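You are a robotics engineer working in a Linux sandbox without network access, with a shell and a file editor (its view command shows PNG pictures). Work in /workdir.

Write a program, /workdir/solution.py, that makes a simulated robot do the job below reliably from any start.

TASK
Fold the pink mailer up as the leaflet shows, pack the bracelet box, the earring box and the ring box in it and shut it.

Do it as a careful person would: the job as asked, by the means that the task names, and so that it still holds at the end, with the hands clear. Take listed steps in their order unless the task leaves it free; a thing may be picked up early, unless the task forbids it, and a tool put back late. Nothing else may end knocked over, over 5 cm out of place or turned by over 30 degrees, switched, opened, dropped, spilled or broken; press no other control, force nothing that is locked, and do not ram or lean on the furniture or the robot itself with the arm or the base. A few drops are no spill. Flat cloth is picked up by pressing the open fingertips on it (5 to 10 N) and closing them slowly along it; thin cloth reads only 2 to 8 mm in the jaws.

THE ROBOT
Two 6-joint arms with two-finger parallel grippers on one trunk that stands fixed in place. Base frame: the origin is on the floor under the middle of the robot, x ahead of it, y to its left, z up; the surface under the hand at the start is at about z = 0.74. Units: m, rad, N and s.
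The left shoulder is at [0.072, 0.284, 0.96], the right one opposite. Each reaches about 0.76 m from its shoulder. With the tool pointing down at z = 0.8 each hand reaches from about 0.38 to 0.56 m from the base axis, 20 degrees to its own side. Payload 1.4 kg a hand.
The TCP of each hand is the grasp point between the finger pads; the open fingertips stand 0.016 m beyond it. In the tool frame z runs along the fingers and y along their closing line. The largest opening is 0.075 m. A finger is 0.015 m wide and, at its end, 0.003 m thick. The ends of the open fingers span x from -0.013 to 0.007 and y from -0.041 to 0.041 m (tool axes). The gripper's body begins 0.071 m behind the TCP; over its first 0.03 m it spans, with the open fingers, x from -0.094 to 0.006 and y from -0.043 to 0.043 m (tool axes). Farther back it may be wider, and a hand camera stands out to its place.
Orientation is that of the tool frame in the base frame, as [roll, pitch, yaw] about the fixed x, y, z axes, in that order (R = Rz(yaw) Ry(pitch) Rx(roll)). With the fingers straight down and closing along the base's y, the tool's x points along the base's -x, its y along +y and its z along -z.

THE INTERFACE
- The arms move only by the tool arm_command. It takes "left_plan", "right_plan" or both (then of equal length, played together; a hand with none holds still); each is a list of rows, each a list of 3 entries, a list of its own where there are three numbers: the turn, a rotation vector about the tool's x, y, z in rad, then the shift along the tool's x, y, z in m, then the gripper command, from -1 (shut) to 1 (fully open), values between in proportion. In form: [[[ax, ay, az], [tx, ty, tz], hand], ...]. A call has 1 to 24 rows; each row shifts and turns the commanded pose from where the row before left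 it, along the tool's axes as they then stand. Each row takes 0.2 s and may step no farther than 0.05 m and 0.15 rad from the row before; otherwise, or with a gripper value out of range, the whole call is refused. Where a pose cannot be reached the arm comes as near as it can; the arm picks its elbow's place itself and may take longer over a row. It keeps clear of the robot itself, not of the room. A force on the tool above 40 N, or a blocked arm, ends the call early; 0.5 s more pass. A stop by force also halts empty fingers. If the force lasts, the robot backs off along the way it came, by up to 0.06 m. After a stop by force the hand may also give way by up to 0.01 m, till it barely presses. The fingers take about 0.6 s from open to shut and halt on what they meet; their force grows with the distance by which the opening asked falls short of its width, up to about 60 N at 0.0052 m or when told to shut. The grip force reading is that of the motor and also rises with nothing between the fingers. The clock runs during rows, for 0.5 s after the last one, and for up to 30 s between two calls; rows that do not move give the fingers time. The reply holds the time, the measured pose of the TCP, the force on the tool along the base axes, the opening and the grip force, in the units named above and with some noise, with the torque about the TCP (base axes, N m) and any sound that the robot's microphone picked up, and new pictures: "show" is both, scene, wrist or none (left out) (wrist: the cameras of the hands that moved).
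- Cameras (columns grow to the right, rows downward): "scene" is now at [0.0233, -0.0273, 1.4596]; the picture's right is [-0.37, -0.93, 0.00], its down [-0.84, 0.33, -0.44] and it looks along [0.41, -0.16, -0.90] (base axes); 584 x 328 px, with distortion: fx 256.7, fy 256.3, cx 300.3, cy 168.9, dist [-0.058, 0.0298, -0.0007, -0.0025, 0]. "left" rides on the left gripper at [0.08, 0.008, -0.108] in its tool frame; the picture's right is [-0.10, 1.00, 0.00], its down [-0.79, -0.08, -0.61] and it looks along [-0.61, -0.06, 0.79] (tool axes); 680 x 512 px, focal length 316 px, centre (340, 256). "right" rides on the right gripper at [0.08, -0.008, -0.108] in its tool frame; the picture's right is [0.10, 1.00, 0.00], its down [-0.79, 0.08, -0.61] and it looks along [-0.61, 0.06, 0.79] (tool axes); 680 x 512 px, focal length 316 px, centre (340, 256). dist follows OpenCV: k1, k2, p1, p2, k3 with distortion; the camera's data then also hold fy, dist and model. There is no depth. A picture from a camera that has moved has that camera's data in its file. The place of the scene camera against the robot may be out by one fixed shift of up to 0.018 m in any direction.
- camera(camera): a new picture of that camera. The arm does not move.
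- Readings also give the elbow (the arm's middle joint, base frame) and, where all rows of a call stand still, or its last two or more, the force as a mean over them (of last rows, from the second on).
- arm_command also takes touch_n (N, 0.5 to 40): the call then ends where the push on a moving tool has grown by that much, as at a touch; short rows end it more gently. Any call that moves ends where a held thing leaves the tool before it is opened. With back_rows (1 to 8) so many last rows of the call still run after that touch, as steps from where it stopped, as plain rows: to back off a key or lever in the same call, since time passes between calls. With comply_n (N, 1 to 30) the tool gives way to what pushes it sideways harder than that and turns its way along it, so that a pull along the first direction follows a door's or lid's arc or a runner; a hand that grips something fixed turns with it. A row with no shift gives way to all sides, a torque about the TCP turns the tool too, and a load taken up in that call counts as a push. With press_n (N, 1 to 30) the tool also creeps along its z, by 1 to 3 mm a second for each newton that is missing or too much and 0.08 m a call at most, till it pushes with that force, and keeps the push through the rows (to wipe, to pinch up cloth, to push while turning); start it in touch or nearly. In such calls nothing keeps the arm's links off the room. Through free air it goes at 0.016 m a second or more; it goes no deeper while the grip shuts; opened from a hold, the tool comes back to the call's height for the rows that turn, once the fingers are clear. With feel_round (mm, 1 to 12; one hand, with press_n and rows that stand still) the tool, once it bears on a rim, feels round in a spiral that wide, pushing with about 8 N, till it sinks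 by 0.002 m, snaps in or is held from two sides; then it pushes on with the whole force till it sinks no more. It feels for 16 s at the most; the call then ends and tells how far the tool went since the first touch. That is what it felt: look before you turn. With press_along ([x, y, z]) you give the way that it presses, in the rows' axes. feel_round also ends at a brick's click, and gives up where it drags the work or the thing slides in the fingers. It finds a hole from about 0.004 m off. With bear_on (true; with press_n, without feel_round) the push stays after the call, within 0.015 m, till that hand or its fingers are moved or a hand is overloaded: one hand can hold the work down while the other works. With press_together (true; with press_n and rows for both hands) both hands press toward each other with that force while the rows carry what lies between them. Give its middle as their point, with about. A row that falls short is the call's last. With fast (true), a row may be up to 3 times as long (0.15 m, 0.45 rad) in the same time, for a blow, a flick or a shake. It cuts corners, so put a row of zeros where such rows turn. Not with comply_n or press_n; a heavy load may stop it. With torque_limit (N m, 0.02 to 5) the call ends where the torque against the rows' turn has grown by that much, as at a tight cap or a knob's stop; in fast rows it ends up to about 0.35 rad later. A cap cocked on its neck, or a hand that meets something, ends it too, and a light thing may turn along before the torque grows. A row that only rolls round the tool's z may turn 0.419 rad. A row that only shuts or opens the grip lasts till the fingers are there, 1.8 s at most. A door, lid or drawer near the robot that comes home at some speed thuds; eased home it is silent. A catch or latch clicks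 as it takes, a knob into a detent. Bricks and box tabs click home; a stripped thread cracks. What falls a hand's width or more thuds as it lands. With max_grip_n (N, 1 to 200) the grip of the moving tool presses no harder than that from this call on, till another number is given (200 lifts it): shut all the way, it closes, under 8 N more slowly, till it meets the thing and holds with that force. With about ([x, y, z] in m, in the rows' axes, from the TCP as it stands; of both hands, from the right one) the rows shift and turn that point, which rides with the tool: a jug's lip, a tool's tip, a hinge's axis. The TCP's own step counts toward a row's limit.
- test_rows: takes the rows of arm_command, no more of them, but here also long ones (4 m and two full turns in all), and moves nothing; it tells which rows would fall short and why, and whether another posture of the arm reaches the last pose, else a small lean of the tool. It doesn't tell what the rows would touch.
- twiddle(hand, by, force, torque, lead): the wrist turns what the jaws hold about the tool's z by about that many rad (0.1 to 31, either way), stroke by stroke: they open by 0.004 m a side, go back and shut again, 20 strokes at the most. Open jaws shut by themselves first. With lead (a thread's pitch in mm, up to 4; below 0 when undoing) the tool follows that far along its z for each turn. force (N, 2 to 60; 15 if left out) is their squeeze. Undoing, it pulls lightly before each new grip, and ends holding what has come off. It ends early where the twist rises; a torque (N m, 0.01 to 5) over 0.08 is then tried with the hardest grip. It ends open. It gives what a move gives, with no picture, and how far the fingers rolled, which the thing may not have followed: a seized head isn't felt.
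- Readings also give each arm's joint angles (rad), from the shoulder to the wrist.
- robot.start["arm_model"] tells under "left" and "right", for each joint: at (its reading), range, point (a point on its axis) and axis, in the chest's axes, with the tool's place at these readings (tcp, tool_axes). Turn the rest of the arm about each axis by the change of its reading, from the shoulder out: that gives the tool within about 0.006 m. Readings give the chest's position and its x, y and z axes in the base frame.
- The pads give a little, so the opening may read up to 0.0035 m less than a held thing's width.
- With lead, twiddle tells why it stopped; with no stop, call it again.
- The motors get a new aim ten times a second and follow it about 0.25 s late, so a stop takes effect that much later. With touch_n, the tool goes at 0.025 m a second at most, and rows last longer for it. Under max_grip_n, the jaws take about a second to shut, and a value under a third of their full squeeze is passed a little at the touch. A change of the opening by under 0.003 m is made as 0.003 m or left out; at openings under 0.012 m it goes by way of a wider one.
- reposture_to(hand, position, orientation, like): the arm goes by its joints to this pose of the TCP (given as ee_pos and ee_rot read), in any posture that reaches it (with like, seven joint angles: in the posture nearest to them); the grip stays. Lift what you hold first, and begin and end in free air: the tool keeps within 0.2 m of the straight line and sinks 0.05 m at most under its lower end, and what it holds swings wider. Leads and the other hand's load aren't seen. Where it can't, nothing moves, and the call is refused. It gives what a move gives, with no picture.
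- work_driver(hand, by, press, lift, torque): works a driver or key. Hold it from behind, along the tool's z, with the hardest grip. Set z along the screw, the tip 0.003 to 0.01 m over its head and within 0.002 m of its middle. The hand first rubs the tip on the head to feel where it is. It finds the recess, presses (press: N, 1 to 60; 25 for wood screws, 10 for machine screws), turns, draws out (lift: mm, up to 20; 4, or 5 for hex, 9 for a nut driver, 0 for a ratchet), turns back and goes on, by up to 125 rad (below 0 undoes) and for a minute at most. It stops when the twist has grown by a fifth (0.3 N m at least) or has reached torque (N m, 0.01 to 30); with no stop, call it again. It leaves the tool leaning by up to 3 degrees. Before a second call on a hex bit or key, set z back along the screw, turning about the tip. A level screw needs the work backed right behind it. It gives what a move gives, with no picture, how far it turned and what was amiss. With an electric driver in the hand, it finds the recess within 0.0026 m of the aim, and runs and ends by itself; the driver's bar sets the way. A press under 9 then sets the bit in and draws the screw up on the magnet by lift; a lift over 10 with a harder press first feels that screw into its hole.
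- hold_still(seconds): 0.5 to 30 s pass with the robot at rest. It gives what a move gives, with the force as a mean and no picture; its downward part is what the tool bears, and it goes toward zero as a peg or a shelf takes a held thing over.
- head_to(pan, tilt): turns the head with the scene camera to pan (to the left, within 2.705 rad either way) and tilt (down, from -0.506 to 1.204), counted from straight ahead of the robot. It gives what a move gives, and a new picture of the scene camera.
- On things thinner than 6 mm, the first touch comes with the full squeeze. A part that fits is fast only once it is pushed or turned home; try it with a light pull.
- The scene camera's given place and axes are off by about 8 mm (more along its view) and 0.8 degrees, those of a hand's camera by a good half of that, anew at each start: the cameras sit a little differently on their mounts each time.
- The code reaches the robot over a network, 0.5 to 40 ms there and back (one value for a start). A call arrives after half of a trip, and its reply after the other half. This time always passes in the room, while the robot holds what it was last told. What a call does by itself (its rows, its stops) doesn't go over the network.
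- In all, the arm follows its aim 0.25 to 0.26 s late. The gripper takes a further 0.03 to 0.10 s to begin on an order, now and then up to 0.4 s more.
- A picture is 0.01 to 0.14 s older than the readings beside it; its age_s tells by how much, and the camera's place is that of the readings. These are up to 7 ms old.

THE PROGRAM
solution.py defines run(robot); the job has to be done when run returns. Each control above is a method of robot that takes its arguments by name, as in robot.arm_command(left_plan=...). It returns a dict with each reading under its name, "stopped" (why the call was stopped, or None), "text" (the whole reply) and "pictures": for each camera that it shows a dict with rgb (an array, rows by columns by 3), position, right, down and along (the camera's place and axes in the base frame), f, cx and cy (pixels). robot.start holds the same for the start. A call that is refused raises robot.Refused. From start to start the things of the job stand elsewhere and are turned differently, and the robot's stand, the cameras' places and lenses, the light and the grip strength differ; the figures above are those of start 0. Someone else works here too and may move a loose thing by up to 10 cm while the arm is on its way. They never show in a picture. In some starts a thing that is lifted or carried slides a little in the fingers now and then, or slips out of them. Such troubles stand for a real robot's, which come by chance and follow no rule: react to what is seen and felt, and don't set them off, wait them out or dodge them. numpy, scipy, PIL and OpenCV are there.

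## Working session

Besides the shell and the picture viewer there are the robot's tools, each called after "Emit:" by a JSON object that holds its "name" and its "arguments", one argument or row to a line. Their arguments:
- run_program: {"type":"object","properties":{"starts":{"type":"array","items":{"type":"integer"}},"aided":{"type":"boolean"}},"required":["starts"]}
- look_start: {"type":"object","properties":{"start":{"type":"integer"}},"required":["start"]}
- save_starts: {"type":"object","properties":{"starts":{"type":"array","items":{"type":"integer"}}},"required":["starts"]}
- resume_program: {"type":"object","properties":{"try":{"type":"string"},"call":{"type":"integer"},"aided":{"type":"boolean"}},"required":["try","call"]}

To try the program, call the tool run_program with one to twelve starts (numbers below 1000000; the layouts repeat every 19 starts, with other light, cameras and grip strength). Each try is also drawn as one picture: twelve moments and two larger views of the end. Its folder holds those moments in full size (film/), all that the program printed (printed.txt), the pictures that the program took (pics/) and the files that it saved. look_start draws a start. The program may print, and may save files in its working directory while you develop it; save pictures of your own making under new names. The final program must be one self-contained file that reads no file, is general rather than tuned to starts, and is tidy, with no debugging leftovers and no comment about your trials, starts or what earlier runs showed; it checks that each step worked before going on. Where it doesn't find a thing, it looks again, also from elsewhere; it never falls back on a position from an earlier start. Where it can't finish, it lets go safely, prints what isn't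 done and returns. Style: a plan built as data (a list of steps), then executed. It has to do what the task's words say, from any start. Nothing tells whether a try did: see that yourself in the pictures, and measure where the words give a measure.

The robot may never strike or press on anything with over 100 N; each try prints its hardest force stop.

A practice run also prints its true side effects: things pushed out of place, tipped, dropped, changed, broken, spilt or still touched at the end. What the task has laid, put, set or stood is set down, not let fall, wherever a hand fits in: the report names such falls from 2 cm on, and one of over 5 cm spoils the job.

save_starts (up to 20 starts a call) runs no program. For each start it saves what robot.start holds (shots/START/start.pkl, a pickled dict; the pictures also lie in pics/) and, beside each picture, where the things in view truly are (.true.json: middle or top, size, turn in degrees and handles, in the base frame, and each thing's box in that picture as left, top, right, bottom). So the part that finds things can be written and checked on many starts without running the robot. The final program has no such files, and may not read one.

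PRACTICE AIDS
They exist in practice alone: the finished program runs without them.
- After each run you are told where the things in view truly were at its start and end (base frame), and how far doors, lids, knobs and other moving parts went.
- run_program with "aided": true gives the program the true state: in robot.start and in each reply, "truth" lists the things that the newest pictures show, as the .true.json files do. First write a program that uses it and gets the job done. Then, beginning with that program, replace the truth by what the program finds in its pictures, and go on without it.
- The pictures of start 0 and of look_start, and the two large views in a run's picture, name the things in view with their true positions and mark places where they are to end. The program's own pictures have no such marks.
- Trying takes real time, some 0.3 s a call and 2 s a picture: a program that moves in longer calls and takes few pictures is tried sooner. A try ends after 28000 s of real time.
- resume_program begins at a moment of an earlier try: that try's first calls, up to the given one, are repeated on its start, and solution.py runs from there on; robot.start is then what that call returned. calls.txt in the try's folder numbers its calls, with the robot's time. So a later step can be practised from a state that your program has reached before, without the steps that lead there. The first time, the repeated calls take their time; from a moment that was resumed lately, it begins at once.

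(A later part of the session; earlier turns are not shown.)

```bash
cd /workdir/dev; cat folds.py; cat e24.py; cat l11.py; cat mk.py
```

```text
SHOW='both'
def sweep(g,P,T,stops,by=10,tag='to',step=10):
    last=stops[0]
    for top in stops[1:]:
        n=max(1,round(abs(top-last)/by));W=[T(a) for a in np.linspace(last,top,n+1)[1:]];ways={P:W}
        g.move(ways,step=step,tag='%s%d'%(tag,top),show=SHOW);last=top

BRACE=.9
def under_lid(g,P,deep):
    s=P.sign;S=aim(s,180,90,54)
    g.go(P,((182,s*160,70),S,TIP,0),((182,s*145,5),S,TIP,0),((182,s*112,5),S,TIP,0),tag='under',step=20)
    g.go(P,((181,s*110,22),aim(s,180,90,68),TIP,0),((180,s*100,34),aim(s,180,90,80),TIP,0),((179,s*deep,36),None,TIP,0),step=8,tag='in',show=SHOW)
def front_crease(g,P,H):
    s=P.sign
    hold(g,H,-92,s*-40,aim(-s,90,90,35),15)
    under_lid(g,P,75)
    def A(a):
        U={'front wall':a,'back wall':a/8,'lid':a/30};W=unfold(U)['front wall'].inverse();R=aim(s,180,90,80)
        return (W@against('lid',U,(180,s*ip(a,9,75,30,65)),W.rot.T@R)[0],R,TIP,0)
    sweep(g,P,A,(9,58),4,'A',15);sweep(g,P,A,(58,9),6,'A',25)
    g.go(P,((180,s*100,22),aim(s,180,90,68),TIP,0),((182,s*150,20),None,TIP,0),tag='out');unhold(g)
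def back_fold(g,P,H):
    s=P.sign
    hold(g,H,-12,s*-15,aim(-s,90,132,34),17)
    under_lid(g,P,62)
    def T(a,f=1):
        r=ip(a,20,125,60,75,130,64)
        return against('back wall',{'back wall':a},(56.6+r,s*62),aim(s,180,ip(a,30,90,90,85,130,90),ip(a,30,80,60,72)),(0,0,f*(.6+moment(a,180)/r)))
    sweep(g,P,T,(18,50,90,124),7,'to');sweep(g,P,lambda a:T(a,0),(124,60),15,'back',20)
    g.go(P,(T(60)[0]+(10,s*100,0),None,TIP,0),tag='out');unhold(g)
def wing_pinch(g,P):
    pinch(g,P,(184,P.sign*81.7),(0,P.sign),aim(P.sign,180,180,10),51.6,show=SHOW)
def front_fold(g,P,H):
    s=P.sign;Y=s*FY;a0=g.angle.get('front wall',22)
    hold(g,H,FX,-s*HY,aim(-s,*HA),17)
    def T(a,f=1):
        F=f*moment(a,180,a0)/ip(a,60,60,85,48);R=aim(s,PC,ip(a,20,160,90,135),ip(a,20,22,90,40))
        p,_,_,_,n=against('front wall',{'front wall':a},(-56.6-48,Y),R,(0,0,F));k=ip(a,20,1,80,0)
        edge=arc((-56.6,Y),(-1,0),60,a)+(0,0,-min(15,60*np.sin(np.radians(a))-5))
        return (p+k*(edge-p),R,TIP,0,n+(f*ip(a,20,1,40,2.5,100,1.5),0,0))
    p,S=T(a0)[:2]
    g.go(P,(p+(-12,0,90),S,TIP,0),(p+(-12,0,0),S,TIP,0),tag='at',show=SHOW)
    sweep(g,P,T,(a0-8,45,90,FT),8);sweep(g,P,lambda a:T(a,0),(FT,55),15,'back',20)
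    g.go(P,(T(55)[0]+(-15,s*30,60),None,TIP,0),tag='out')
FX,FY,FT,HY,HA,PC=12,32,142,22,(120,100,32),90
def ear_fold(g,P,H,end,top=163):
    s=P.sign;e=1 if end=='back' else -1;wall=end+' wall';ear='%s %s ear'%(P.side,end);w0=g.angle[wall];b0=g.angle.get(ear,0)
    def T(b,f=1):
        r=ip(b,0,42,60,41);F=f*moment(b,55,b0)/r;w=w0+ip(b,0,3,40,14,90,8)
        R=aim(s,ip(b,0,255,60,240),ip(b,0,105,100,120,160,130),40) if e>0 else aim(s,265,ip(b,0,60,80,85),40)
        return against(ear,{wall:w,ear:b},(e*(56.6+ip(b,0,24,60,18,160,12)),s*(89.8+r)),R,(0,0,F))
    p,S=T(b0-25)[:2]
    g.go(P,(p+(0,s*50,50),S,TIP,0),(p+(0,s*25,2),S,TIP,0),(p+(0,0,2),S,TIP,0),tag='at',show=SHOW)
    sweep(g,P,T,(b0-25,45,90,135,top),12);sweep(g,P,lambda b:T(b,0),(top,65),20,'back',20)
    g.go(P,(T(65)[0]+(0,s*50,70),None,TIP,0),tag='out',show=SHOW)
def side_pinch(g,P):
    s=P.sign;pinch(g,P,(0,s*161),(0,s),aim(s,180,180,0),57.8,show=SHOW)
PT=10
def side_path(g,P):
    s=P.sign;n=P.side;i0=g.angle.get(n+' inner wall',15)
    def T(a):
        """a: direction of the inner wall, 0 flat, 270 home"""
        o=ip(a,i0,0,60,30,105,60,150,88,170,90);t=ip(a,i0,0,60,7,105,15,150,27,190,48,270,90);A={n+' outer wall':o,n+' wall top':t,n+' inner wall':a-o-t}
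        lean=ip(a,30,54,100,45,150,25,200,22,250,6,270,0);R=turn((1,0,0),-s*lean)@ry(-ip(a,30,0,150,22))@DOWN
        rho=ip(a,30,50,100,44,180,42,270,40);F=ip(a,i0,0,60,1.5,170,2,230,1,270,0)
        p=against(n+' inner wall',A,(-6,s*(161+rho)),R,(0,0,F),0,-s)
        w=min(ip(a,70,0,140,75),max(0,(96.3+ip(a,170,16,200,0)-abs(p[0][1]))/np.cos(np.radians(lean))-3) if a>150 else 99)
        return against(n+' inner wall',A,(-6,s*(161+rho)),R,(0,0,F),w,-s)
    return T,i0
def side_raise(g,P,H):
    s=P.sign;T,i0=side_path(g,P)
    hold(g,H,-5,-s*35,aim(-s,100,95,27),10)
    S=T(i0)[1];p=vec(-6,s*224,5)
    g.go(P,(p+(0,s*10,60),S,TIP,0),(p,S,TIP,0),(p-(0,s*14,0),S,TIP,0,(0,-s,0)),step=15,tag='at',show=SHOW)
    sweep(g,P,T,(i0+5,105,170),8)
def side_close(g,P):
    T,_=side_path(g,P);sweep(g,P,T,(174,200,230,262),6,step=5)
    p=T(268);g.go(P,(p[0]+(0,P.sign*5,0),p[1],TIP,0),None,None,None,max_grip_n=25,tag='squeeze',show=SHOW)
    g.go(P,(None,None,TIP,30),None,None,(p[0]-90*p[1][:,2]+(0,P.sign*5,0),None,TIP,30),max_grip_n=200,tag='off',show=SHOW)
def ear_press(g,H):
    s=H.sign;R=aim(s,270,90,40);w0=[g.angle[e+' wall'] for e in('front','back')];fix=vec(0,0)
    def T(k,lift=0,N=0,inward=0):
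        A={e+' wall':w+k*(EW-w) for e,w in zip(('front','back'),w0)};A.update({'%s %s ear'%(H.side,e):90 for e in('front','back')});U=unfold(A)
        f,b=(U['%s %s ear'%(H.side,e)]@(x*104.5,s*131.5,1.5) for e,x in(('front',-1),('back',1)))
        return (vec((f[0]+b[0])/2+fix[0],s*(78-inward-N*.4),(f[2]+b[2])/2+4+lift),ry(fix[1])@R,TIP,min(75,b[0]-f[0]-5),(0,0,-N))
    g.go(H,T(0,70),T(0,8),tag='over',show=SHOW);t0=(g.mailer.rot.T@H.torque)[1]
    for k,N in EP:
        w=T(k,0,N);g.go(H,w,None,step=4,tag='press %.1f %.1f'%tuple(fix),show=SHOW if EV else None)
        tq=(g.mailer.rot.T@H.torque)[1]-t0;ex=tip_at(g,H)[0]-(w[0][0]-fix[0])+(0 if g.local else .25*N)
        fix+=(-GX*ex,GR*tq)
    g.pressed=T;bear(g,H,12,rows=3)
EP=[(0,3),(0,7),(0,10),(0,13),(.12,14),(.3,14),(.5,14),(.75,14),(1,14)];GX,GR,EV=.6,5,0
def ear_release(g,H):
    T=g.pressed;g.go(H,T(1,0,5,12),T(.8,5,0,14),T(.8,20,0,14),T(.8,80),tag='rel',show=SHOW);g.resync(H)
EW=89
def ready(g,*arms,show=None):
    g.move({a:[((-10,a.sign*200,130),None,TIP,None),((-10,a.sign*215,150),aim(a.sign,180,90,25),TIP,None)] for a in arms},step=40,show=show)
    g.resync(*[a for a in arms if getattr(a,'stale',0)])
def ear_turn(g,P,H,top=145):
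    s=P.sign;ear=P.side+' front ear';w0=g.angle['front wall'];R0=np.array([(0,-s,0),(0,0,-s),(1,0,0)],float).T
    def T(b,w,op=0,lift=0,f=0):
        U=unfold({'front wall':w,ear:b})[ear]
        return (U@(-56.6-30-lift,s*(89.8+26),1.5),U.rot@R0,TIP,op)
    hold(g,H,0,-s*132,aim(-s,100,95,20),10)
    g.go(P,T(18,w0+4,44,70),T(18,w0+4,44,0),tag='over',show=SHOW)
    g.go(P,T(18,w0+4,0),None,None,max_grip_n=30,tag='grip',show=SHOW)
    g.go(P,T(60,80),T(100,80),T(top,80),step=10,tag='turn',show=SHOW)
    g.go(P,T(100,82),T(76,82),T(76,70),step=10,tag='back',show=SHOW)
    g.go(P,T(76,70,24),None,None,T(76,70,24,60),max_grip_n=200,tag='off',show=SHOW)
EN=14

def side_leave(g,P):
    T,_=side_path(g,P);p=T(110);g.go(P,T(140),p,(p[0]+(0,P.sign*50,0),p[1],TIP,30),step=20,tag='leave',show=SHOW)
#      outer top inner rho gap Bz  side down
ROLL=[(88,12,66,42,4,52,0,2),(89,4,36,30,0,52,4,0),(90,4,30,RHO:=12,0,52,4,0),(91,10,46,RHO,4,52,5,5),(91,30,52,RHO,4,50,6,10),(91,50,58,RHO,3,48,4,13),
      (90,68,68,RHO+1,0,46,0,14),(90,80,76,20,0,38,0,13),(90,88,85,36,0,24,0,10)]
def roll_path(g,P):
    s=P.sign;n=P.side
    def T(k):
        o,t,i,rho,gap,Bz,side,down=(np.interp(k,range(len(ROLL)),c) for c in zip(*ROLL))
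        A=unfold({n+' outer wall':o,n+' wall top':t,n+' inner wall':i})[n+' inner wall']@(-6,s*(161+rho),-1)
        d=vec(-6,s*(94.8+gap),Bz)-A;w=np.linalg.norm(d);lean=np.degrees(np.arctan2(-d[2],abs(d[1])))
        R=turn((1,0,0),-s*lean)@ry(-ip(lean,30,22,60,10))@DOWN
        return (A,R,finger(-s,w),w,(0,-s*side,-down))
    return T
def side_roll(g,P,upto=8):
    T=roll_path(g,P)
    for k in (1,2,3): g.go(P,T(k-1),T(k-.5),T(k),step=6,tag='k%d'%k,show=SHOW)
    for k in range(4,upto+1):
        for _ in range(3):
            if not g.go(P,T(k-.5),T(k),None,step=2.5,tag='k%d'%k,show=SHOW,max_grip_n=40)['stopped']: break
def side_finish(g,P):
    s=P.sign;R=ry(-22)@DOWN;p=vec(-6,s*90,22)
    g.go(P,(p,R,TIP,0,(0,0,-8)),None,None,None,max_grip_n=12,tag='squeeze',show=SHOW)
    g.go(P,(p,R,TIP,0,(0,0,-22)),None,None,max_grip_n=20,tag='push',show=SHOW)
    g.go(P,(p,R,TIP,0),(p,R,TIP,70),None,None,max_grip_n=200,tag='open',show=SHOW)
    g.go(P,(p-90*R[:,2],R,TIP,70),tag='off',show=SHOW)
LOCAL=dict(mailer=(400,0,0),rest={'right lid wing':18,'back wall':68,'lid':-13,'front wall':68,'right inner wall':20,'left inner wall':20,'right front ear':74,'left front ear':74,'right back ear':73,'left back ear':74});VIEWS=((180,5),)
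def run(robot):
    global SHOW
    g=Rig(robot);L,R=g.arms;g.angle={'back wall':66,'lid':-13,'front wall':68};g.track();P,H=R,L
    g.quiet=True;SHOW=None;side_raise(g,P,H);unhold(g);g.quiet=False;g.track();SHOW='both';ear_press(g,H);side_roll(g,P);side_finish(g,P);ear_release(g,H);ready(g,L,R,show='both');g.track()
LOCAL=dict(mailer=(400,0,0),rest={'right lid wing':18,'back wall':68,'lid':-13,'front wall':64,'left inner wall':20,'right front ear':88,'left front ear':73,'right back ear':88,'left back ear':72});VIEWS=((180,15),(90,10))
RO=0;DX=0
def run(robot):
    g=Rig(robot);L,R=g.arms;g.track();P,H=R,L;g.angle.update({'front wall':64,'back wall':64})
    g.mailer=g.mailer@Pose((DX,0,60)-ry(RO)@vec(0,0,60),ry(RO))
    ear_press(g,H)
#!/usr/bin/env python3
# mk.py exp.py [run call]
import sys,glob,pickle,base64,re,py_compile
src=open('core.py').read()+open('panels.py').read()+open('devlib.py').read()+open('folds.py').read()
state='STATE=None\nBASE=0\n'
if len(sys.argv)>2:
    d=sorted(glob.glob('/workdir/runs/'+sys.argv[2]+'*'))[-1];n=int(sys.argv[3])
    log=pickle.load(open(d+'/log.pkl','rb'));base=int(re.search(r'^BASE=(\d+)',open(d+'/solution.py').read(),re.M).group(1))
    st=log[n-base-1]['state']
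    src=src.replace("""[Arm(k,robot.start) for k in('left','right')] if STATE is None else pickle.loads(base64.b64decode(STATE))[0]""","""[revive(d) for d in pickle.loads(base64.b64decode(STATE))[0]]""").replace("s.mailer=pickle.loads(base64.b64decode(STATE))[1]","s.mailer=Pose(**pickle.loads(base64.b64decode(STATE))[1])")
    state='STATE=%r\nBASE=%d\ndef revive(d):\n    a=Arm.__new__(Arm);a.__dict__={k:(Pose(**v) if isinstance(v,dict) else v) for k,v in d.items()};return a\n'%(base64.b64encode(pickle.dumps(st)),n)
    print(d.split('/')[-1],n)
open('../solution.py','w').write(src+state+open(sys.argv[1]).read());py_compile.compile('../solution.py',doraise=True)
```

```bash
cd /workdir/dev; cat sim.py loc.py flt f2 mont.py crop.py ana.py
```

```text
# my own rough model of the robot and the blank, for planning
import mujoco,pickle,numpy as np,cv2
from scipy.spatial import ConvexHull
from scipy.spatial.transform import Rotation as Rot
import core; from core import *
exec(open('/workdir/dev/panels.py').read())
S=lambda a:' '.join('%.6g'%v for v in np.ravel(a))
def box(x0,x1,y0,y1,z0,z1): return np.array([(x,y,z) for x in(x0,x1) for y in(y0,y1) for z in(z0,z1)],float)
def rod(a,b,r):
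    d=unit(b-a);u=unit(np.cross(d,(.3,.5,.8)));v=np.cross(d,u);t=np.linspace(0,2*np.pi,10)[:-1]
    ring=r*(np.outer(np.cos(t),u)+np.outer(np.sin(t),v));return np.r_[a+ring,b+ring]
def sl(z,x0,x1,t): return [(x,y,z) for x in(x0,x1) for y in(0,t)]
FING=[np.array(sl(16,-6,6,3)+sl(4,-13,6.5,5),float),np.array(sl(4,-13,6.5,5)+sl(-25,-41,7,12),float),np.array(sl(-25,-41,7,12)+sl(-45,-74,7,22)+sl(-62,-94,7,22),float)]
STIFF={'front wall':20,'back wall':20,'lid':18,'tuck flap':17,'ear':6.0,'wing':11,'wall top':19}
PARTS=('body','motor','cam','wrist','wrist2','p1','m1','p2','m2')
class Refused(Exception): pass
class Sim:
    Refused=Refused
    def __init__(s,mailer=(380,0,0),rest={},muf=.8,muc=.5,err=0,seed=0,latched=(),neg=-170,boxes=(),upper={},top=16,hard=.03):
        STIFF['wall top']=top;s.hard=hard
        st=pickle.load(open('/workdir/shots/13/start.pkl','rb'));s.start=st;s.rng=np.random.default_rng(seed);s.err=err
        core.Arm.SAG=np.zeros(6);s.arms={k:Arm(k,st) for k in('left','right')};meshes=[];s.shapes={}
        def geom(name,v,fr,col,ct=1,ca=1,mass=0,pr=0):
            meshes.append(f'<mesh name="{name}" vertex="{S(v/1e3)}"/>');s.shapes[name]=(v,ConvexHull(v).simplices,col)
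            return f'<geom name="{name}" type="mesh" mesh="{name}" friction="{fr} .002 0" contype="{ct}" conaffinity="{ca}" mass="{mass}" priority="{pr}"/>'
        W='';act='';eq=''
        for k,a in s.arms.items():
            K=k[0].upper();ct,ca=(2,5) if k=='left' else (4,3);P=a.points;T=a.tool;col=(200,160,120) if k=='left' else (120,180,120)
            G=lambda n,v,fr=.6:geom(K+n,v,fr,col,ct,ca,pr=2)
            cen=np.r_[(P[:4]+P[1:5])/2,[P[5],T@(-40,0,-100)]]
            for j in range(6):
                W+=f'<body name="{K}{j}" gravcomp="1"><inertial pos="{S(cen[j]/1e3)}" mass="{max(.2,a.MASSES[j])}" diaginertia=".002 .002 .002"/><joint name="{K}{j}" pos="{S(P[j]/1e3)}" axis="{S(a.axes[j])}" armature="{.03 if j<3 else .004}" damping="{(6,12,6,.9,.8,.4)[j]}" frictionloss="{(.3,.8,.35,.06,.05,.04)[j]}" solimpfriction=".99 .999 .001" solreffriction=".004 1"/>'
                act+=f'<position joint="{K}{j}" kp="{(100,250,100,20,17,10)[j]}"/>'
                if j==1: W+=G('upper',rod(P[1],P[2],38))
                if j==2: W+=G('fore',rod(P[2]+(P[3]-P[2])*.1,P[3],35))
                if j==3: W+=G('wrist',rod(P[3]-a.axes[3]*35,P[3]+a.axes[3]*35,32))+G('wrist2',rod(P[4]-a.axes[4]*10,P[4]+a.axes[4]*70,30))
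            W+=G('body',T@box(-94,6,-47,47,-85,-62))+G('motor',T@rod(vec(-44,0,-85),vec(-44,0,-195),28))+G('cam',T@(box(-21,21,-21,21,-21,21)@ry(-37).T+(88,8*a.sign,-118)))+G('bar',T@rod(vec(-20,0,-140),vec(80,0,-140),7))
            for n,g in(('p',1),('m',-1)):
                W+=f'<body name="{K}{n}" gravcomp="1"><inertial pos="{S(T@(0,0,-40)/1e3)}" mass=".1" diaginertia="1e-4 1e-4 1e-4"/><joint name="{K}{n}" type="slide" axis="{S(T.rot[:,1]*g)}" range="0 .0375" armature=".5" damping="60" solreflimit=".004 1"/>'
                W+=''.join(G(n+str(i),T@(f*(1,g,1)),muf) for i,f in enumerate(FING))+'</body>'
            act+=f'<position joint="{K}p" kp="40000" forcerange="-120 120"/>';eq+=f'<joint joint1="{K}p" joint2="{K}m" solref=".003 1" solimp=".99 .999 .001"/>'
            W+='</body>'*6
        def panel(n):
            par,c,u,o=PANELS[n];v=np.array([(x,y,z) for x,y in o for z in(0,3)]);area=ConvexHull(o).volume
            if n.endswith('ear'): v[:,0]=np.sign(v[:,0])*np.maximum(abs(v[:,0]),60.2)
            k=next((v_ for k_,v_ in STIFF.items() if n.endswith(k_)),12.3)*.0573
            j='<freejoint/>' if not par else f'<joint name="{n}" pos="{S(c/1e3)}" axis="{S(np.cross(u,UP))}" stiffness="{k}" damping="{k*.012}" frictionloss="{k*.01}" solimpfriction=".9999 .9999 .001" solreffriction=".004 1" armature="5e-5" range="{np.radians(neg)} {2.09 if n.endswith('inner wall') else 3}" solreflimit=".004 1"/>'
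            return f'<body name="{n}">'+j+geom(n,v,muc,(190,150,240),mass=area*6e-7*(1.5 if not par else 1))+''.join(panel(m) for m in PANELS if PANELS[m][0]==n)+'</body>'
        W+=panel('base')+geom('table',box(180,900,-600,600,700,740),.65,(150,200,220),pr=1)
        for i,(sz,at) in enumerate(boxes): W+=f'<body pos="{S(np.array(at)/1e3)}"><freejoint/>'+geom('box%d'%i,box(*np.outer(sz,(-.5,.5)).ravel()),.5,(200,200,0),mass=.03)+'</body>'
        ex=''.join(f'<exclude body1="{d} outer wall" body2="{d} inner wall"/><exclude body1="base" body2="{d} inner wall"/>' for d in('left','right'))
        s.m=m=mujoco.MjModel.from_xml_string(f'<mujoco><compiler angle="radian"/><option timestep=".001" integrator="implicitfast" cone="elliptic" impratio="10"/><default><geom solref=".003 1" solimp=".97 .995 .001"/></default><asset>{"".join(meshes)}</asset><worldbody>{W}</worldbody><contact>{ex}</contact><equality>{eq}</equality><actuator>{act}</actuator></mujoco>')
        s.d=d=mujoco.MjData(m);s.d2=mujoco.MjData(m);s.names=[n for n in PANELS if n!='base'];s.hq=np.array([m.joint(n).qposadr[0] for n in s.names]);s.bq=m.jnt_qposadr[m.body('base').jntadr[0]]
        M=on_table(*mailer);d.qpos[s.bq:s.bq+7]=np.r_[M.at/1e3,Rot.from_matrix(M.rot).as_quat(scalar_first=True)]
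        r0=np.array([rest.get(n,0) for n in s.names],float);d.qpos[s.hq]=np.radians(r0);s.hj=np.array([m.joint(n).id for n in s.names]);s.hd=m.jnt_dofadr[s.hj];s.k0=m.jnt_stiffness[s.hj].copy();s.c=np.array([.63 if n.endswith(('outer wall','top','inner wall')) else .55 for n in s.names]);s.set=np.array([upper.get(n,r) for n,r in zip(s.names,r0)],float)/s.c;s.worn=abs(s.set);s.latched=set(latched);s.cmd={};s.shots=[];s.touch={};s.peak=np.zeros(len(s.hq));s.off={}
        for i,(k,a) in enumerate(s.arms.items()):
            q=a.solve(Pose((250,a.sign*380,976),DOWN),a.joints)[0];s.cmd[k]=[a.chain(q)[0],q,75.];s.off[k]=s.rng.normal(size=6)*err*vec(.12,.1,.12,.15,.15,.3)
            d.qpos[8*i:8*i+8]=np.r_[np.radians(q-a.zero+s.off[k]),.0375,.0375];d.ctrl[7*i:7*i+7]=d.qpos[8*i:8*i+7]
        s.run(300);s.start=dict(st,**s.reply(),local=s);s.start['pictures']=st['pictures'];s.touch={}
    def run(s,n,goal=None):
        m,d=s.m,s.d
        if goal is not None: d.ctrl[6::7]=np.where(goal[6::7]>d.qpos[6:16:8],np.maximum(d.ctrl[6::7],d.qpos[6:16:8]),d.ctrl[6::7])
        c0=d.ctrl.copy();f=np.zeros(6)
        for i in range(0,n,10):
            if goal is not None:
                c=c0+(goal-c0)*(i+10)/n;c[6::7]=d.ctrl[6::7]+np.clip(goal[6::7]-d.ctrl[6::7],-.0007,.0007);d.ctrl[:]=c
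            q=d.qpos[s.hq];y=.216;s.peak=np.maximum(s.peak,np.degrees(q))
            qd=np.degrees(q);s.set=np.where(qd-10.5>s.set,qd-10.5,np.where(qd+10.5<s.c*s.set*.5,(qd+10.5)/np.where(qd>-10.5,s.c*.5,1),s.set));s.worn=np.maximum(s.worn,abs(s.set))
            band=.6+.059*s.worn;kk=s.k0*(10.5+s.hard*s.worn)/(10.5+(1-s.c)*s.worn+2*band-1.2)
            m.qpos_spring[s.hq]=np.radians(s.c*s.set-np.sign(s.set)*(band-.6));m.jnt_stiffness[s.hj]=kk;m.dof_frictionloss[s.hd]=kk*np.radians(band)
            for side in('left','right'):
                ix=[s.names.index(side+n) for n in(' outer wall',' wall top',' inner wall')]
                if q[ix[1]]+q[ix[2]]>3.05 and q[ix[0]]>1.4 and q[ix[1]]>1.3: s.latched.add(side)
                if side in s.latched:
                    m.qpos_spring[s.hq[ix]]=np.pi/2
                    for j in ix: m.joint(s.names[j]).stiffness=6;m.joint(s.names[j]).damping=.1
            mujoco.mj_step(m,d,10)
            if i%50==0:
                for j in range(d.ncon):
                    a,b=sorted((m.geom(d.contact[j].geom1).name,m.geom(d.contact[j].geom2).name))
                    if a=='table' or b=='table' and a[0] not in 'LR': continue
                    mujoco.mj_contactForce(m,d,j,f)
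                    if f[0]>.3: s.touch[a,b]=max(s.touch.get((a,b),0),f[0])
    def reply(s):
        d=s.d;o=dict(stopped=None,text='',pictures={},time_s=d.time,dry2=1)
        for i,(k,a) in enumerate(s.arms.items()):
            q=np.degrees(d.qpos[8*i:8*i+6])+a.zero-s.off[k];T,P,A=a.chain(q);J=np.r_[np.cross(A,(T.at-P)/1e3).T,A.T]
            o.update({k+'_ee_pos':T.at/1e3,k+'_ee_rot':Rot.from_matrix(T.rot).as_euler('xyz'),k+'_joint angles':np.insert(np.radians(q),2,0),k+'_width':2*d.qpos[8*i+6],k+'_wrist_force':-np.linalg.solve(J.T,d.actuator_force[7*i:7*i+6])[:3],k+'_torque':-np.linalg.solve(J.T,d.actuator_force[7*i:7*i+6])[3:],k+'_grip_force':-d.actuator_force[7*i+6]/2})
        R=d.body('base').xmat.reshape(3,3)
        o['truth']=[dict(name='pink mailer',centre=d.body('base').xpos.copy(),yaw=np.degrees(np.arctan2(R[1,0],R[0,0]))-90,tilt=np.degrees(np.arccos(min(1,R[2,2]))))]+[dict(name='pink mailer '+n,now=np.degrees(d.qpos[j]),pivot=d.xanchor[s.m.joint(n).id].copy()) for n,j in zip(s.names,s.hq)]
        return o
    def reposture_to(s,hand,position,orientation,like):
        T=Pose(1e3*np.array(position),Rot.from_euler('xyz',orientation).as_matrix());a=s.arms[hand];i=list(s.arms).index(hand);q=a.solve(T,s.cmd[hand][1])[0];s.cmd[hand][:2]=T,q
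        goal=s.d.ctrl.copy();goal[7*i:7*i+6]=np.radians(q-a.zero+s.off[hand]);s.run(500,goal);return s.reply()
    bear={}
    def arm_command(s,show=None,max_grip_n=None,press_n=None,bear_on=False,**kw):
        s.bear={k:v for k,v in s.bear.items() if k+'_plan' not in kw}
        if press_n: s.bear.update({k:(press_n+2,s.cmd[k][0].rot@np.array(kw['press_along'])) for k in s.arms if k+'_plan' in kw})
        o=s.rows(show,max_grip_n,**kw)
        if press_n and not bear_on: s.bear={k:v for k,v in s.bear.items() if k+'_plan' not in kw}
        return o
    def rows(s,show,max_grip_n,**kw):
        n=max(len(kw.get(k+'_plan',[])) for k in s.arms);text=''
        for r in range(n):
            goal=s.d.ctrl.copy();shut=False
            for i,(k,a) in enumerate(s.arms.items()):
                if k in s.bear:
                    s.cmd[k][0]=s.cmd[k][0].shifted(s.bear[k][1]*np.clip(.2*(s.bear[k][0]+s.reply()[k+'_wrist_force']@s.bear[k][1]),-4,4));s.cmd[k][1]=a.solve(*s.cmd[k][:2])[0];goal[7*i:7*i+6]=np.radians(s.cmd[k][1]-a.zero+s.off[k])
                if k+'_plan' in kw:
                    if max_grip_n: s.m.actuator_forcerange[7*i+6]=(-2*min(60,max_grip_n),120)
                    t,sh,g=kw[k+'_plan'][r];assert np.linalg.norm(t)<=.15 and np.linalg.norm(sh)<=.05
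                    T=s.cmd[k][0]@Pose(1e3*np.array(sh),exp_rot(np.degrees(t)));q,e=a.solve(T,s.cmd[k][1]);w=(g+1)*37.5
                    shut|=w!=s.cmd[k][2] and np.linalg.norm(sh)<1e-5 and np.linalg.norm(t)<1e-4;s.cmd[k]=[T,q,w]
                    if e>2: text='out of reach'
                    goal[7*i:7*i+7]=np.r_[np.radians(q-a.zero+s.off[k]),(w if w else -5)/2e3]
            s.run(700 if shut else 200,goal)
            s.d2.qpos[:]=s.d.qpos;s.d2.qpos[:6]=goal[:6];s.d2.qpos[8:14]=goal[7:13];mujoco.mj_kinematics(s.m,s.d2)
            for nm,(v,_,_) in s.shapes.items():
                if nm[0] in'LR' and nm[1:] not in('upper','fore'):
                    b=s.d2.body(s.m.geom(nm).bodyid[0]);w=v@b.xmat.reshape(3,3).T+b.xpos*1e3;cam=nm[1:] in('cam','bar');w=w[w[:,2]<(845 if cam else 890)]
                    if len(w) and w[:,0].min()<(156 if cam else 184): s.touch[nm,'KEEP']=max(s.touch.get((nm,'KEEP'),0),(156 if cam else 184)-w[:,0].min())
            near=min((1e3*mujoco.mj_geomDistance(s.m,s.d2,s.m.geom('L'+a).id,s.m.geom('R'+b).id,.03,None) or 30,a,b) for a in PARTS for b in PARTS)
            if near[0]<20: s.touch['L'+near[1],'R'+near[2]+'!']=max(s.touch.get(('L'+near[1],'R'+near[2]+'!'),0),20-near[0])
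        s.run(400,goal);o=s.reply();o['text']=text
        if show: s.snap()
        return o
    def camera(s,camera): return s.reply()
    def hold_still(s,seconds): s.run(int(min(seconds,3)*1000));return s.reply()
    def head_to(s,**k): return s.reply()
    def contacts(s):
        ab=lambda n:n if n[0] in 'LR' else ''.join(w[0] for w in n.split()) if ' ' in n else n
        t=' '.join('%s~%s:%.0f'%(ab(a),ab(b),f) for (a,b),f in sorted(s.touch.items()));s.touch={};return t
    def snap(s,tag=''):
        tri=[];d=s.d
        for n,(v,fs,col) in s.shapes.items():
            if n in('table','plate') or n[1:] in('upper','fore','wrist','wrist2'): continue
            b=d.body(s.m.geom(n).bodyid[0]);w=v@b.xmat.reshape(3,3).T+b.xpos*1e3;tri+=[(w[f],col) for f in fs]
        s.shots.append((tri,d.body('base').xpos*1e3))
    def picture(s,views=((200,30),),size=230,span=380,cols=6):
        ims=[];c=s.shots[0][1]+(0,0,70)
        for i,(tri,_) in enumerate(s.shots):
            col_=[]
            for az,el in views:
                e=rz(az)@ry(-el)@vec(1,0,0);r=unit(np.cross(UP,e));R=np.array([r,np.cross(r,e),e]);im=np.full((size,size,3),235,np.uint8);zb=np.full((size,size),-1e9)
                for w,col in tri:
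                    p=(w-c)@R.T*size/span;p[:,:2]+=size/2;n=np.cross(p[1]-p[0],p[2]-p[0])
                    if abs(n[2])<1e-6: continue
                    mk=np.zeros((size,size),np.uint8);cv2.fillConvexPoly(mk,(p[:,:2]*16).astype(np.int32),1,shift=4);y,x=np.nonzero(mk)
                    z=np.clip(p[0,2]-(n[0]*(x-p[0,0])+n[1]*(y-p[0,1]))/n[2],p[:,2].min(),p[:,2].max());ok=z>zb[y,x];zb[y[ok],x[ok]]=z[ok]
                    im[y[ok],x[ok]]=np.array(col)*(.5+.5*abs(unit(n)@unit(vec(.4,-.6,.7))))
                col_.append(im)
            im=np.vstack(col_);cv2.putText(im,str(i),(3,14),0,.5,(0,0,0),1);ims.append(im)
        cols=min(cols,len(ims));ims+=[ims[0]*0]*(-len(ims)%cols)
        cv2.imwrite('/tmp/a.png',np.vstack([np.hstack(ims[i:i+cols]) for i in range(0,len(ims),cols)]))
#!/usr/bin/env python3
# loc.py exp.py [key=value ...]: run an experiment on my own model
import sys,os,time,numpy as np
from sim import *
src=open('core.py').read()+open('panels.py').read()+open('devlib.py').read()+open('folds.py').read()+'STATE=None\nBASE=0\n'+open(sys.argv[1]).read()
G={};exec(compile(src,'exp','exec'),G);G['Arm'].SAG=np.zeros(6)
kw=dict(G.get('LOCAL',{}));views=G.get('VIEWS',((200,30),))
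for a in sys.argv[2:]:
    k,v=a.split('=',1)
    if k.isupper(): G[k]=eval(v)
    else: kw[k]=eval(v)
os.chdir('/tmp');t=time.time();r=Sim(**kw)
try: G['run'](r)
finally:
    if r.shots: r.picture(G.get('VIEWS',views))
    print('end',G['angles'](r.reply()),'sim %.0fs real %.0fs'%(r.d.time,time.time()-t))
#!/bin/bash
sed -E 's/ w-?0//g; s/[LR][pm]0~base:[0-9]*//g; s/ M[0-9,-]* -?[0-9]* t0/&/; s/  +/ /g' | cut -c1-${1:-230}
#!/bin/bash
sed 's/Rw=1. //; s/Li=[12]. //; s/ M4.* t0//; s/lid=-1. //; s/L[bf]e=[0-9]* //g; s/L[pm].~l.e:[0-9]* //g; s/r.e~row:[0-3] *//g' | ./flt ${1:-260}
import sys,glob
from PIL import Image, ImageDraw
# usage: mont.py run cols scale name1 name2 ...   (wrist pictures are turned 180 deg)
run=sorted(glob.glob('/workdir/runs/'+sys.argv[1]+'*'))[-1]; cols=int(sys.argv[2]); sc=float(sys.argv[3])
fs=[]
for n in sys.argv[4:]: fs+=sorted(glob.glob(run+'/pics/'+n+'*.png'))
ims=[]
for f in fs:
    im=Image.open(f).convert('RGB')
    if 'scene' not in f: im=im.rotate(180)
    im=im.resize((int(im.width*sc),int(im.height*sc)),Image.LANCZOS)
    ImageDraw.Draw(im).text((3,3),f.split('/')[-1][:-4],fill=(255,255,0)); ims.append(im)
W=max(i.width for i in ims);H=max(i.height for i in ims)
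out=Image.new('RGB',(W*min(cols,len(ims)),H*((len(ims)+cols-1)//cols)))
for k,i in enumerate(ims): out.paste(i,((k%cols)*W,(k//cols)*H))
out.save('/tmp/a.png'); print(out.size)
import sys,glob
from PIL import Image, ImageDraw
# usage: crop.py run cols scale x0 y0 x1 y1 names...
run=sorted(glob.glob('/workdir/runs/'+sys.argv[1]+'*'))[-1]; cols=int(sys.argv[2]); sc=float(sys.argv[3]); box=tuple(map(int,sys.argv[4:8]))
fs=[]
for n in sys.argv[8:]: fs+=sorted(glob.glob(run+'/pics/'+n+'*.png'))
ims=[]
for f in fs:
    im=Image.open(f).convert('RGB')
    if 'scene' not in f: im=im.rotate(180)
    im=im.crop(box)
    im=im.resize((int(im.width*sc),int(im.height*sc)),Image.LANCZOS)
    ImageDraw.Draw(im).text((3,3),f.split('/')[-1][:-4],fill=(255,255,0)); ims.append(im)
W=max(i.width for i in ims);H=max(i.height for i in ims)
out=Image.new('RGB',(W*min(cols,len(ims)),H*((len(ims)+cols-1)//cols)))
for k,i in enumerate(ims): out.paste(i,((k%cols)*W,(k//cols)*H))
out.save('/tmp/a.png'); print(out.size)
import pickle,glob,re,numpy as np,core
from core import *
exec(open('/workdir/dev/panels.py').read())
np.set_printoptions(precision=1,suppress=True,linewidth=200)
def revive(d):
    a=Arm.__new__(Arm);a.__dict__={k:(Pose(**v) if isinstance(v,dict) else v) for k,v in d.items()};return a
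def load(run):
    d=sorted(glob.glob('/workdir/runs/'+run+'*'))[-1];base=int(re.search(r'^BASE=(\d+)',open(d+'/solution.py').read(),re.M).group(1))
    out={}
    for i,o in enumerate(pickle.load(open(d+'/log.pkl','rb'))):
        o['arms']=[revive(x) for x in o['state'][0]];o['M']=Pose(**o['state'][1]);o['dir']=d;out[base+i+1]=o
    return out
def ik(a,T,q):
    q=q.copy()
    for _ in range(8):
        b,P,A=a.chain(q);q=q+np.linalg.solve(np.r_[np.radians(np.cross(A,b.at-P)).T,A.T],b.change_to(T))
    return q
```

```bash
cd /workdir; ls runs | tail -8; cat runs/046*/printed.txt | cut -c1-220; ls runs/046*/ runs/046*/pics | head -80; ls start0 start0/pics
```

```text
039_start13
040_start13
041_start13
042_start13
043_start13
044_start13
045_start13
046_start13
239 look Lbe=72 Lfe=73 Li=20 Rbe=71 Rfe=73 Ri=20 Rw=19 M408,-15,742 5 t0
247 look Lbe=72 Lfe=73 Rbe=90 Rfe=90 Ri=66 Ro=90 Rt=13 b=64 f=64 M408,-15,741 5 t0
249 over l(0,79,75) e(0,1,0) F(0,0,3) w74 Lbe=72 Lfe=73 Rbe=89 Rfe=89 Ri=68 Ro=90 Rt=13 f=64 M408,-15,741 5 t0  
250 load l(-13,78,58) e(-13,6,-8) F(1,3,16) w74 Lbe=73 Lfe=78 Li=20 Rbe=89 Rfe=90 Ri=68 Ro=90 Rt=13 f=57 M408,-15,741 5 t0  
251 press l(-6,79,46) e(-6,6,-9) F(0,3,18) w29 Lbe=73 Lfe=76 Li=20 Rbe=90 Rfe=90 Ri=69 Ro=90 Rt=12 f=92 M406,-15,741 7 t0  
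252 hold l(-6,78,47) e(-6,6,-9) F(2,3,12) w29   
253 k1 r(-7,-74,91) e(-1,3,-3) F(-2,-3,2) w45 Lbe=73 Lfe=76 Li=20 Rbe=90 Ri=40 Ro=90 f=92 M406,-15,742 7 t0  
254 k2 r(-7,-85,80) e(-1,4,0) F(0,-7,4) w29 Lbe=74 Lfe=78 Li=20 Rbe=90 Ri=40 Ro=90 b=70 f=92 M405,-14,742 6 t1  
255 k3 r(-11,-78,74) e(-5,4,-4) F(0,-2,2) w29 Lbe=74 Lfe=78 Li=20 Rbe=91 Ri=61 Ro=90 Rt=9 b=70 f=92 M404,-14,741 6 t0  
256 k4 r(-16,-72,64) e(-10,5,-8) F(5,-3,3) w30 Lbe=74 Lfe=78 Li=20 Rbe=91 Ri=95 Ro=90 Rt=13 b=70 f=92 M404,-14,741 6 t0  
257 k5 r(-20,-73,54) e(-14,2,-11) F(4,0,1) w29 Lbe=74 Lfe=78 Li=20 Ri=117 Ro=90 Rt=11 b=69 f=92 M404,-14,741 6 t0  
258 k6 r(-21,-75,50) e(-15,1,-7) F(2,-2,13) w25 Lbe=74 Lfe=78 Li=20 Rfe=90 Ri=118 Ro=90 Rt=15 b=70 f=92 M404,-14,741 6 t0  
259 k7 r(-23,-74,45) e(-17,2,-2) F(-4,-10,29) w23 Lbe=74 Lfe=78 Li=20 Rfe=90 Ri=114 Ro=90 Rt=21 b=70 f=92 M404,-14,741 6 t0  
260 k8 r(-20,-71,51) e(-14,9,23) F(-3,-4,14) w22 Lbe=72 Lfe=77 Rfe=89 Ri=113 Ro=90 Rt=22 b=70 f=79 M405,-8,741 6 t0 stopped in row 4 (right hand): the force on the tool passed its limit at 42 N (the readings are from aft
261 k8 r(-19,-65,52) e(-13,15,24) F(-6,-5,15) w21 Lbe=72 Lfe=83 Rfe=91 Ri=112 Ro=91 Rt=23 b=70 f=78 M405,-4,741 6 t0 stopped in row 8 (right hand): the force on the tool passed its limit at 46 N (the readings are from af
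262 k8 r(-19,-61,52) e(-13,19,25) F(-5,-5,17) w21 Lbe=73 Lfe=87 Rfe=92 Ri=112 Ro=91 Rt=22 b=70 f=76 M405,0,741 6 t0 stopped in row 10 (right hand): the force on the tool passed its limit at 44 N (the readings are from af
263 squeeze r(-19,-62,44) e(-13,28,22) F(0,-1,14) w26 Lbe=72 Lfe=73 Rfe=91 Ri=112 Ro=90 Rt=24 b=71 f=74 M404,4,741 5 t0 stopped in row 4 (right hand): the force on the tool passed its limit at 50 N (the readings are from
264 push r(-18,-58,42) e(-12,32,20) F(-4,-1,12) w27 Lbe=72 Lfe=73 Rfe=89 Ri=112 Ro=90 Rt=25 b=71 f=74 M404,8,741 5 t0 stopped in row 4 (right hand): the force on the tool passed its limit at 52 N (the readings are from a
265 open r(-21,-62,32) e(-15,28,10) F(1,1,-3) w55 Lbe=59 Lfe=73 Rbe=76 Rfe=75 Ri=67 Ro=60 Rt=10 b=70 f=68 lid=-13 M401,18,742 6 t0 stopped in row 4 (right hand): the force on the tool passed its limit at 41 N (the readin
266 off r(-39,-90,106) e(1,0,0) F(4,2,-2) w70 Lbe=60 Lfe=80 Rbe=71 Rfe=73 Ri=52 Ro=52 Rt=8 b=69 f=66 lid=-13 M404,29,741 2 t0  
267 rel l(0,78,136) e(0,0,-2) F(4,-2,-3) w38 Lbe=60 Lfe=73 Rbe=71 Rfe=73 Ri=52 Ro=52 Rt=8 b=69 f=67 lid=-13 M401,28,741 3 t0  
269  l(-10,215,150) e(0,0,0) F(-3,0,-2) w38 r(-9,-215,154) e(1,0,4) F(-6,2,-1) w70 Lbe=60 Lfe=73 Li=19 Rfe=73 Ri=52 Ro=44 Rt=8 Rw=19 M402,26,741 4 t0  
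271 look Lbe=60 Lfe=73 Li=19 Rfe=73 Ri=52 Ro=44 Rt=8 Rw=19 M402,26,741 4 t0
runs/046_start13/:
calls.txt
film
film.png
log.pkl
pics
printed.txt
solution.py

runs/046_start13/pics:
293_scene.json
293_scene.png
294_scene.json
294_scene.png
302_scene.json
302_scene.png
304_left.json
304_left.png
304_scene.json
304_scene.png
305_left.json
305_left.png
305_scene.json
305_scene.png
306_left.json
306_left.png
306_scene.json
306_scene.png
308_right.json
308_right.png
308_scene.json
308_scene.png
309_right.json
309_right.png
309_scene.json
309_scene.png
310_right.json
310_right.png
310_scene.json
310_scene.png
311_right.json
311_right.png
311_scene.json
311_scene.png
312_right.json
312_right.png
312_scene.json
312_scene.png
313_right.json
313_right.png
313_scene.json
313_scene.png
314_right.json
314_right.png
314_scene.json
314_scene.png
315_right.json
315_right.png
315_scene.json
315_scene.png
316_right.json
316_right.png
316_scene.json
316_scene.png
317_right.json
317_right.png
317_scene.json
317_scene.png
318_right.json
318_right.png
318_scene.json
318_scene.png
319_right.json
319_right.png
319_scene.json
319_scene.png
320_right.json
320_right.png
320_scene.json
320_scene.png
start0:
pics

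start0/pics:
000_left.json
000_left.png
000_right.json
000_right.png
000_scene.json
000_scene.png
```

View /workdir/start0/pics/000_scene.png

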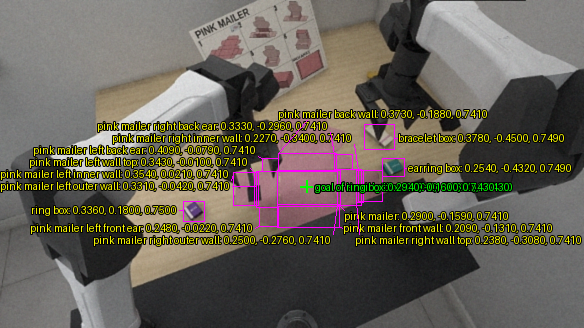

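```bash
cd /workdir/dev; python3 mont.py 046 3 0.7 304_left 306_left 308_right 310_right 312_right 313_right; cat ../runs/046*/calls.txt | tail -40 | cut -c1-200
```

```text
(1425, 716)
232 434.4 s arm_command
233 437.6 s arm_command
234 439.4 s arm_command
235 440.6 s arm_command
236 441.3 s reposture_to
237 445.2 s arm_command
238 445.2 s camera
239 445.2 s camera
240 449.4 s arm_command
241 451.7 s arm_command
242 454.9 s arm_command
243 459.0 s arm_command
244 462.4 s arm_command
245 463.5 s arm_command
246 464.2 s reposture_to
247 464.2 s camera
248 469.6 s arm_command
249 471.0 s arm_command
250 472.9 s arm_command
251 475.5 s arm_command
252 476.6 s arm_command
253 479.2 s arm_command
254 480.8 s arm_command
255 482.4 s arm_command
256 484.3 s arm_command
257 486.8 s arm_command
258 488.4 s arm_command
259 490.3 s arm_command
260 491.5 s arm_command
261 493.6 s arm_command
262 496.0 s arm_command
263 497.3 s arm_command
264 498.6 s arm_command
265 499.9 s arm_command
266 501.1 s arm_command
267 502.9 s arm_command
268 503.6 s reposture_to
269 507.8 s arm_command
270 508.6 s reposture_to
271 508.6 s camera
```

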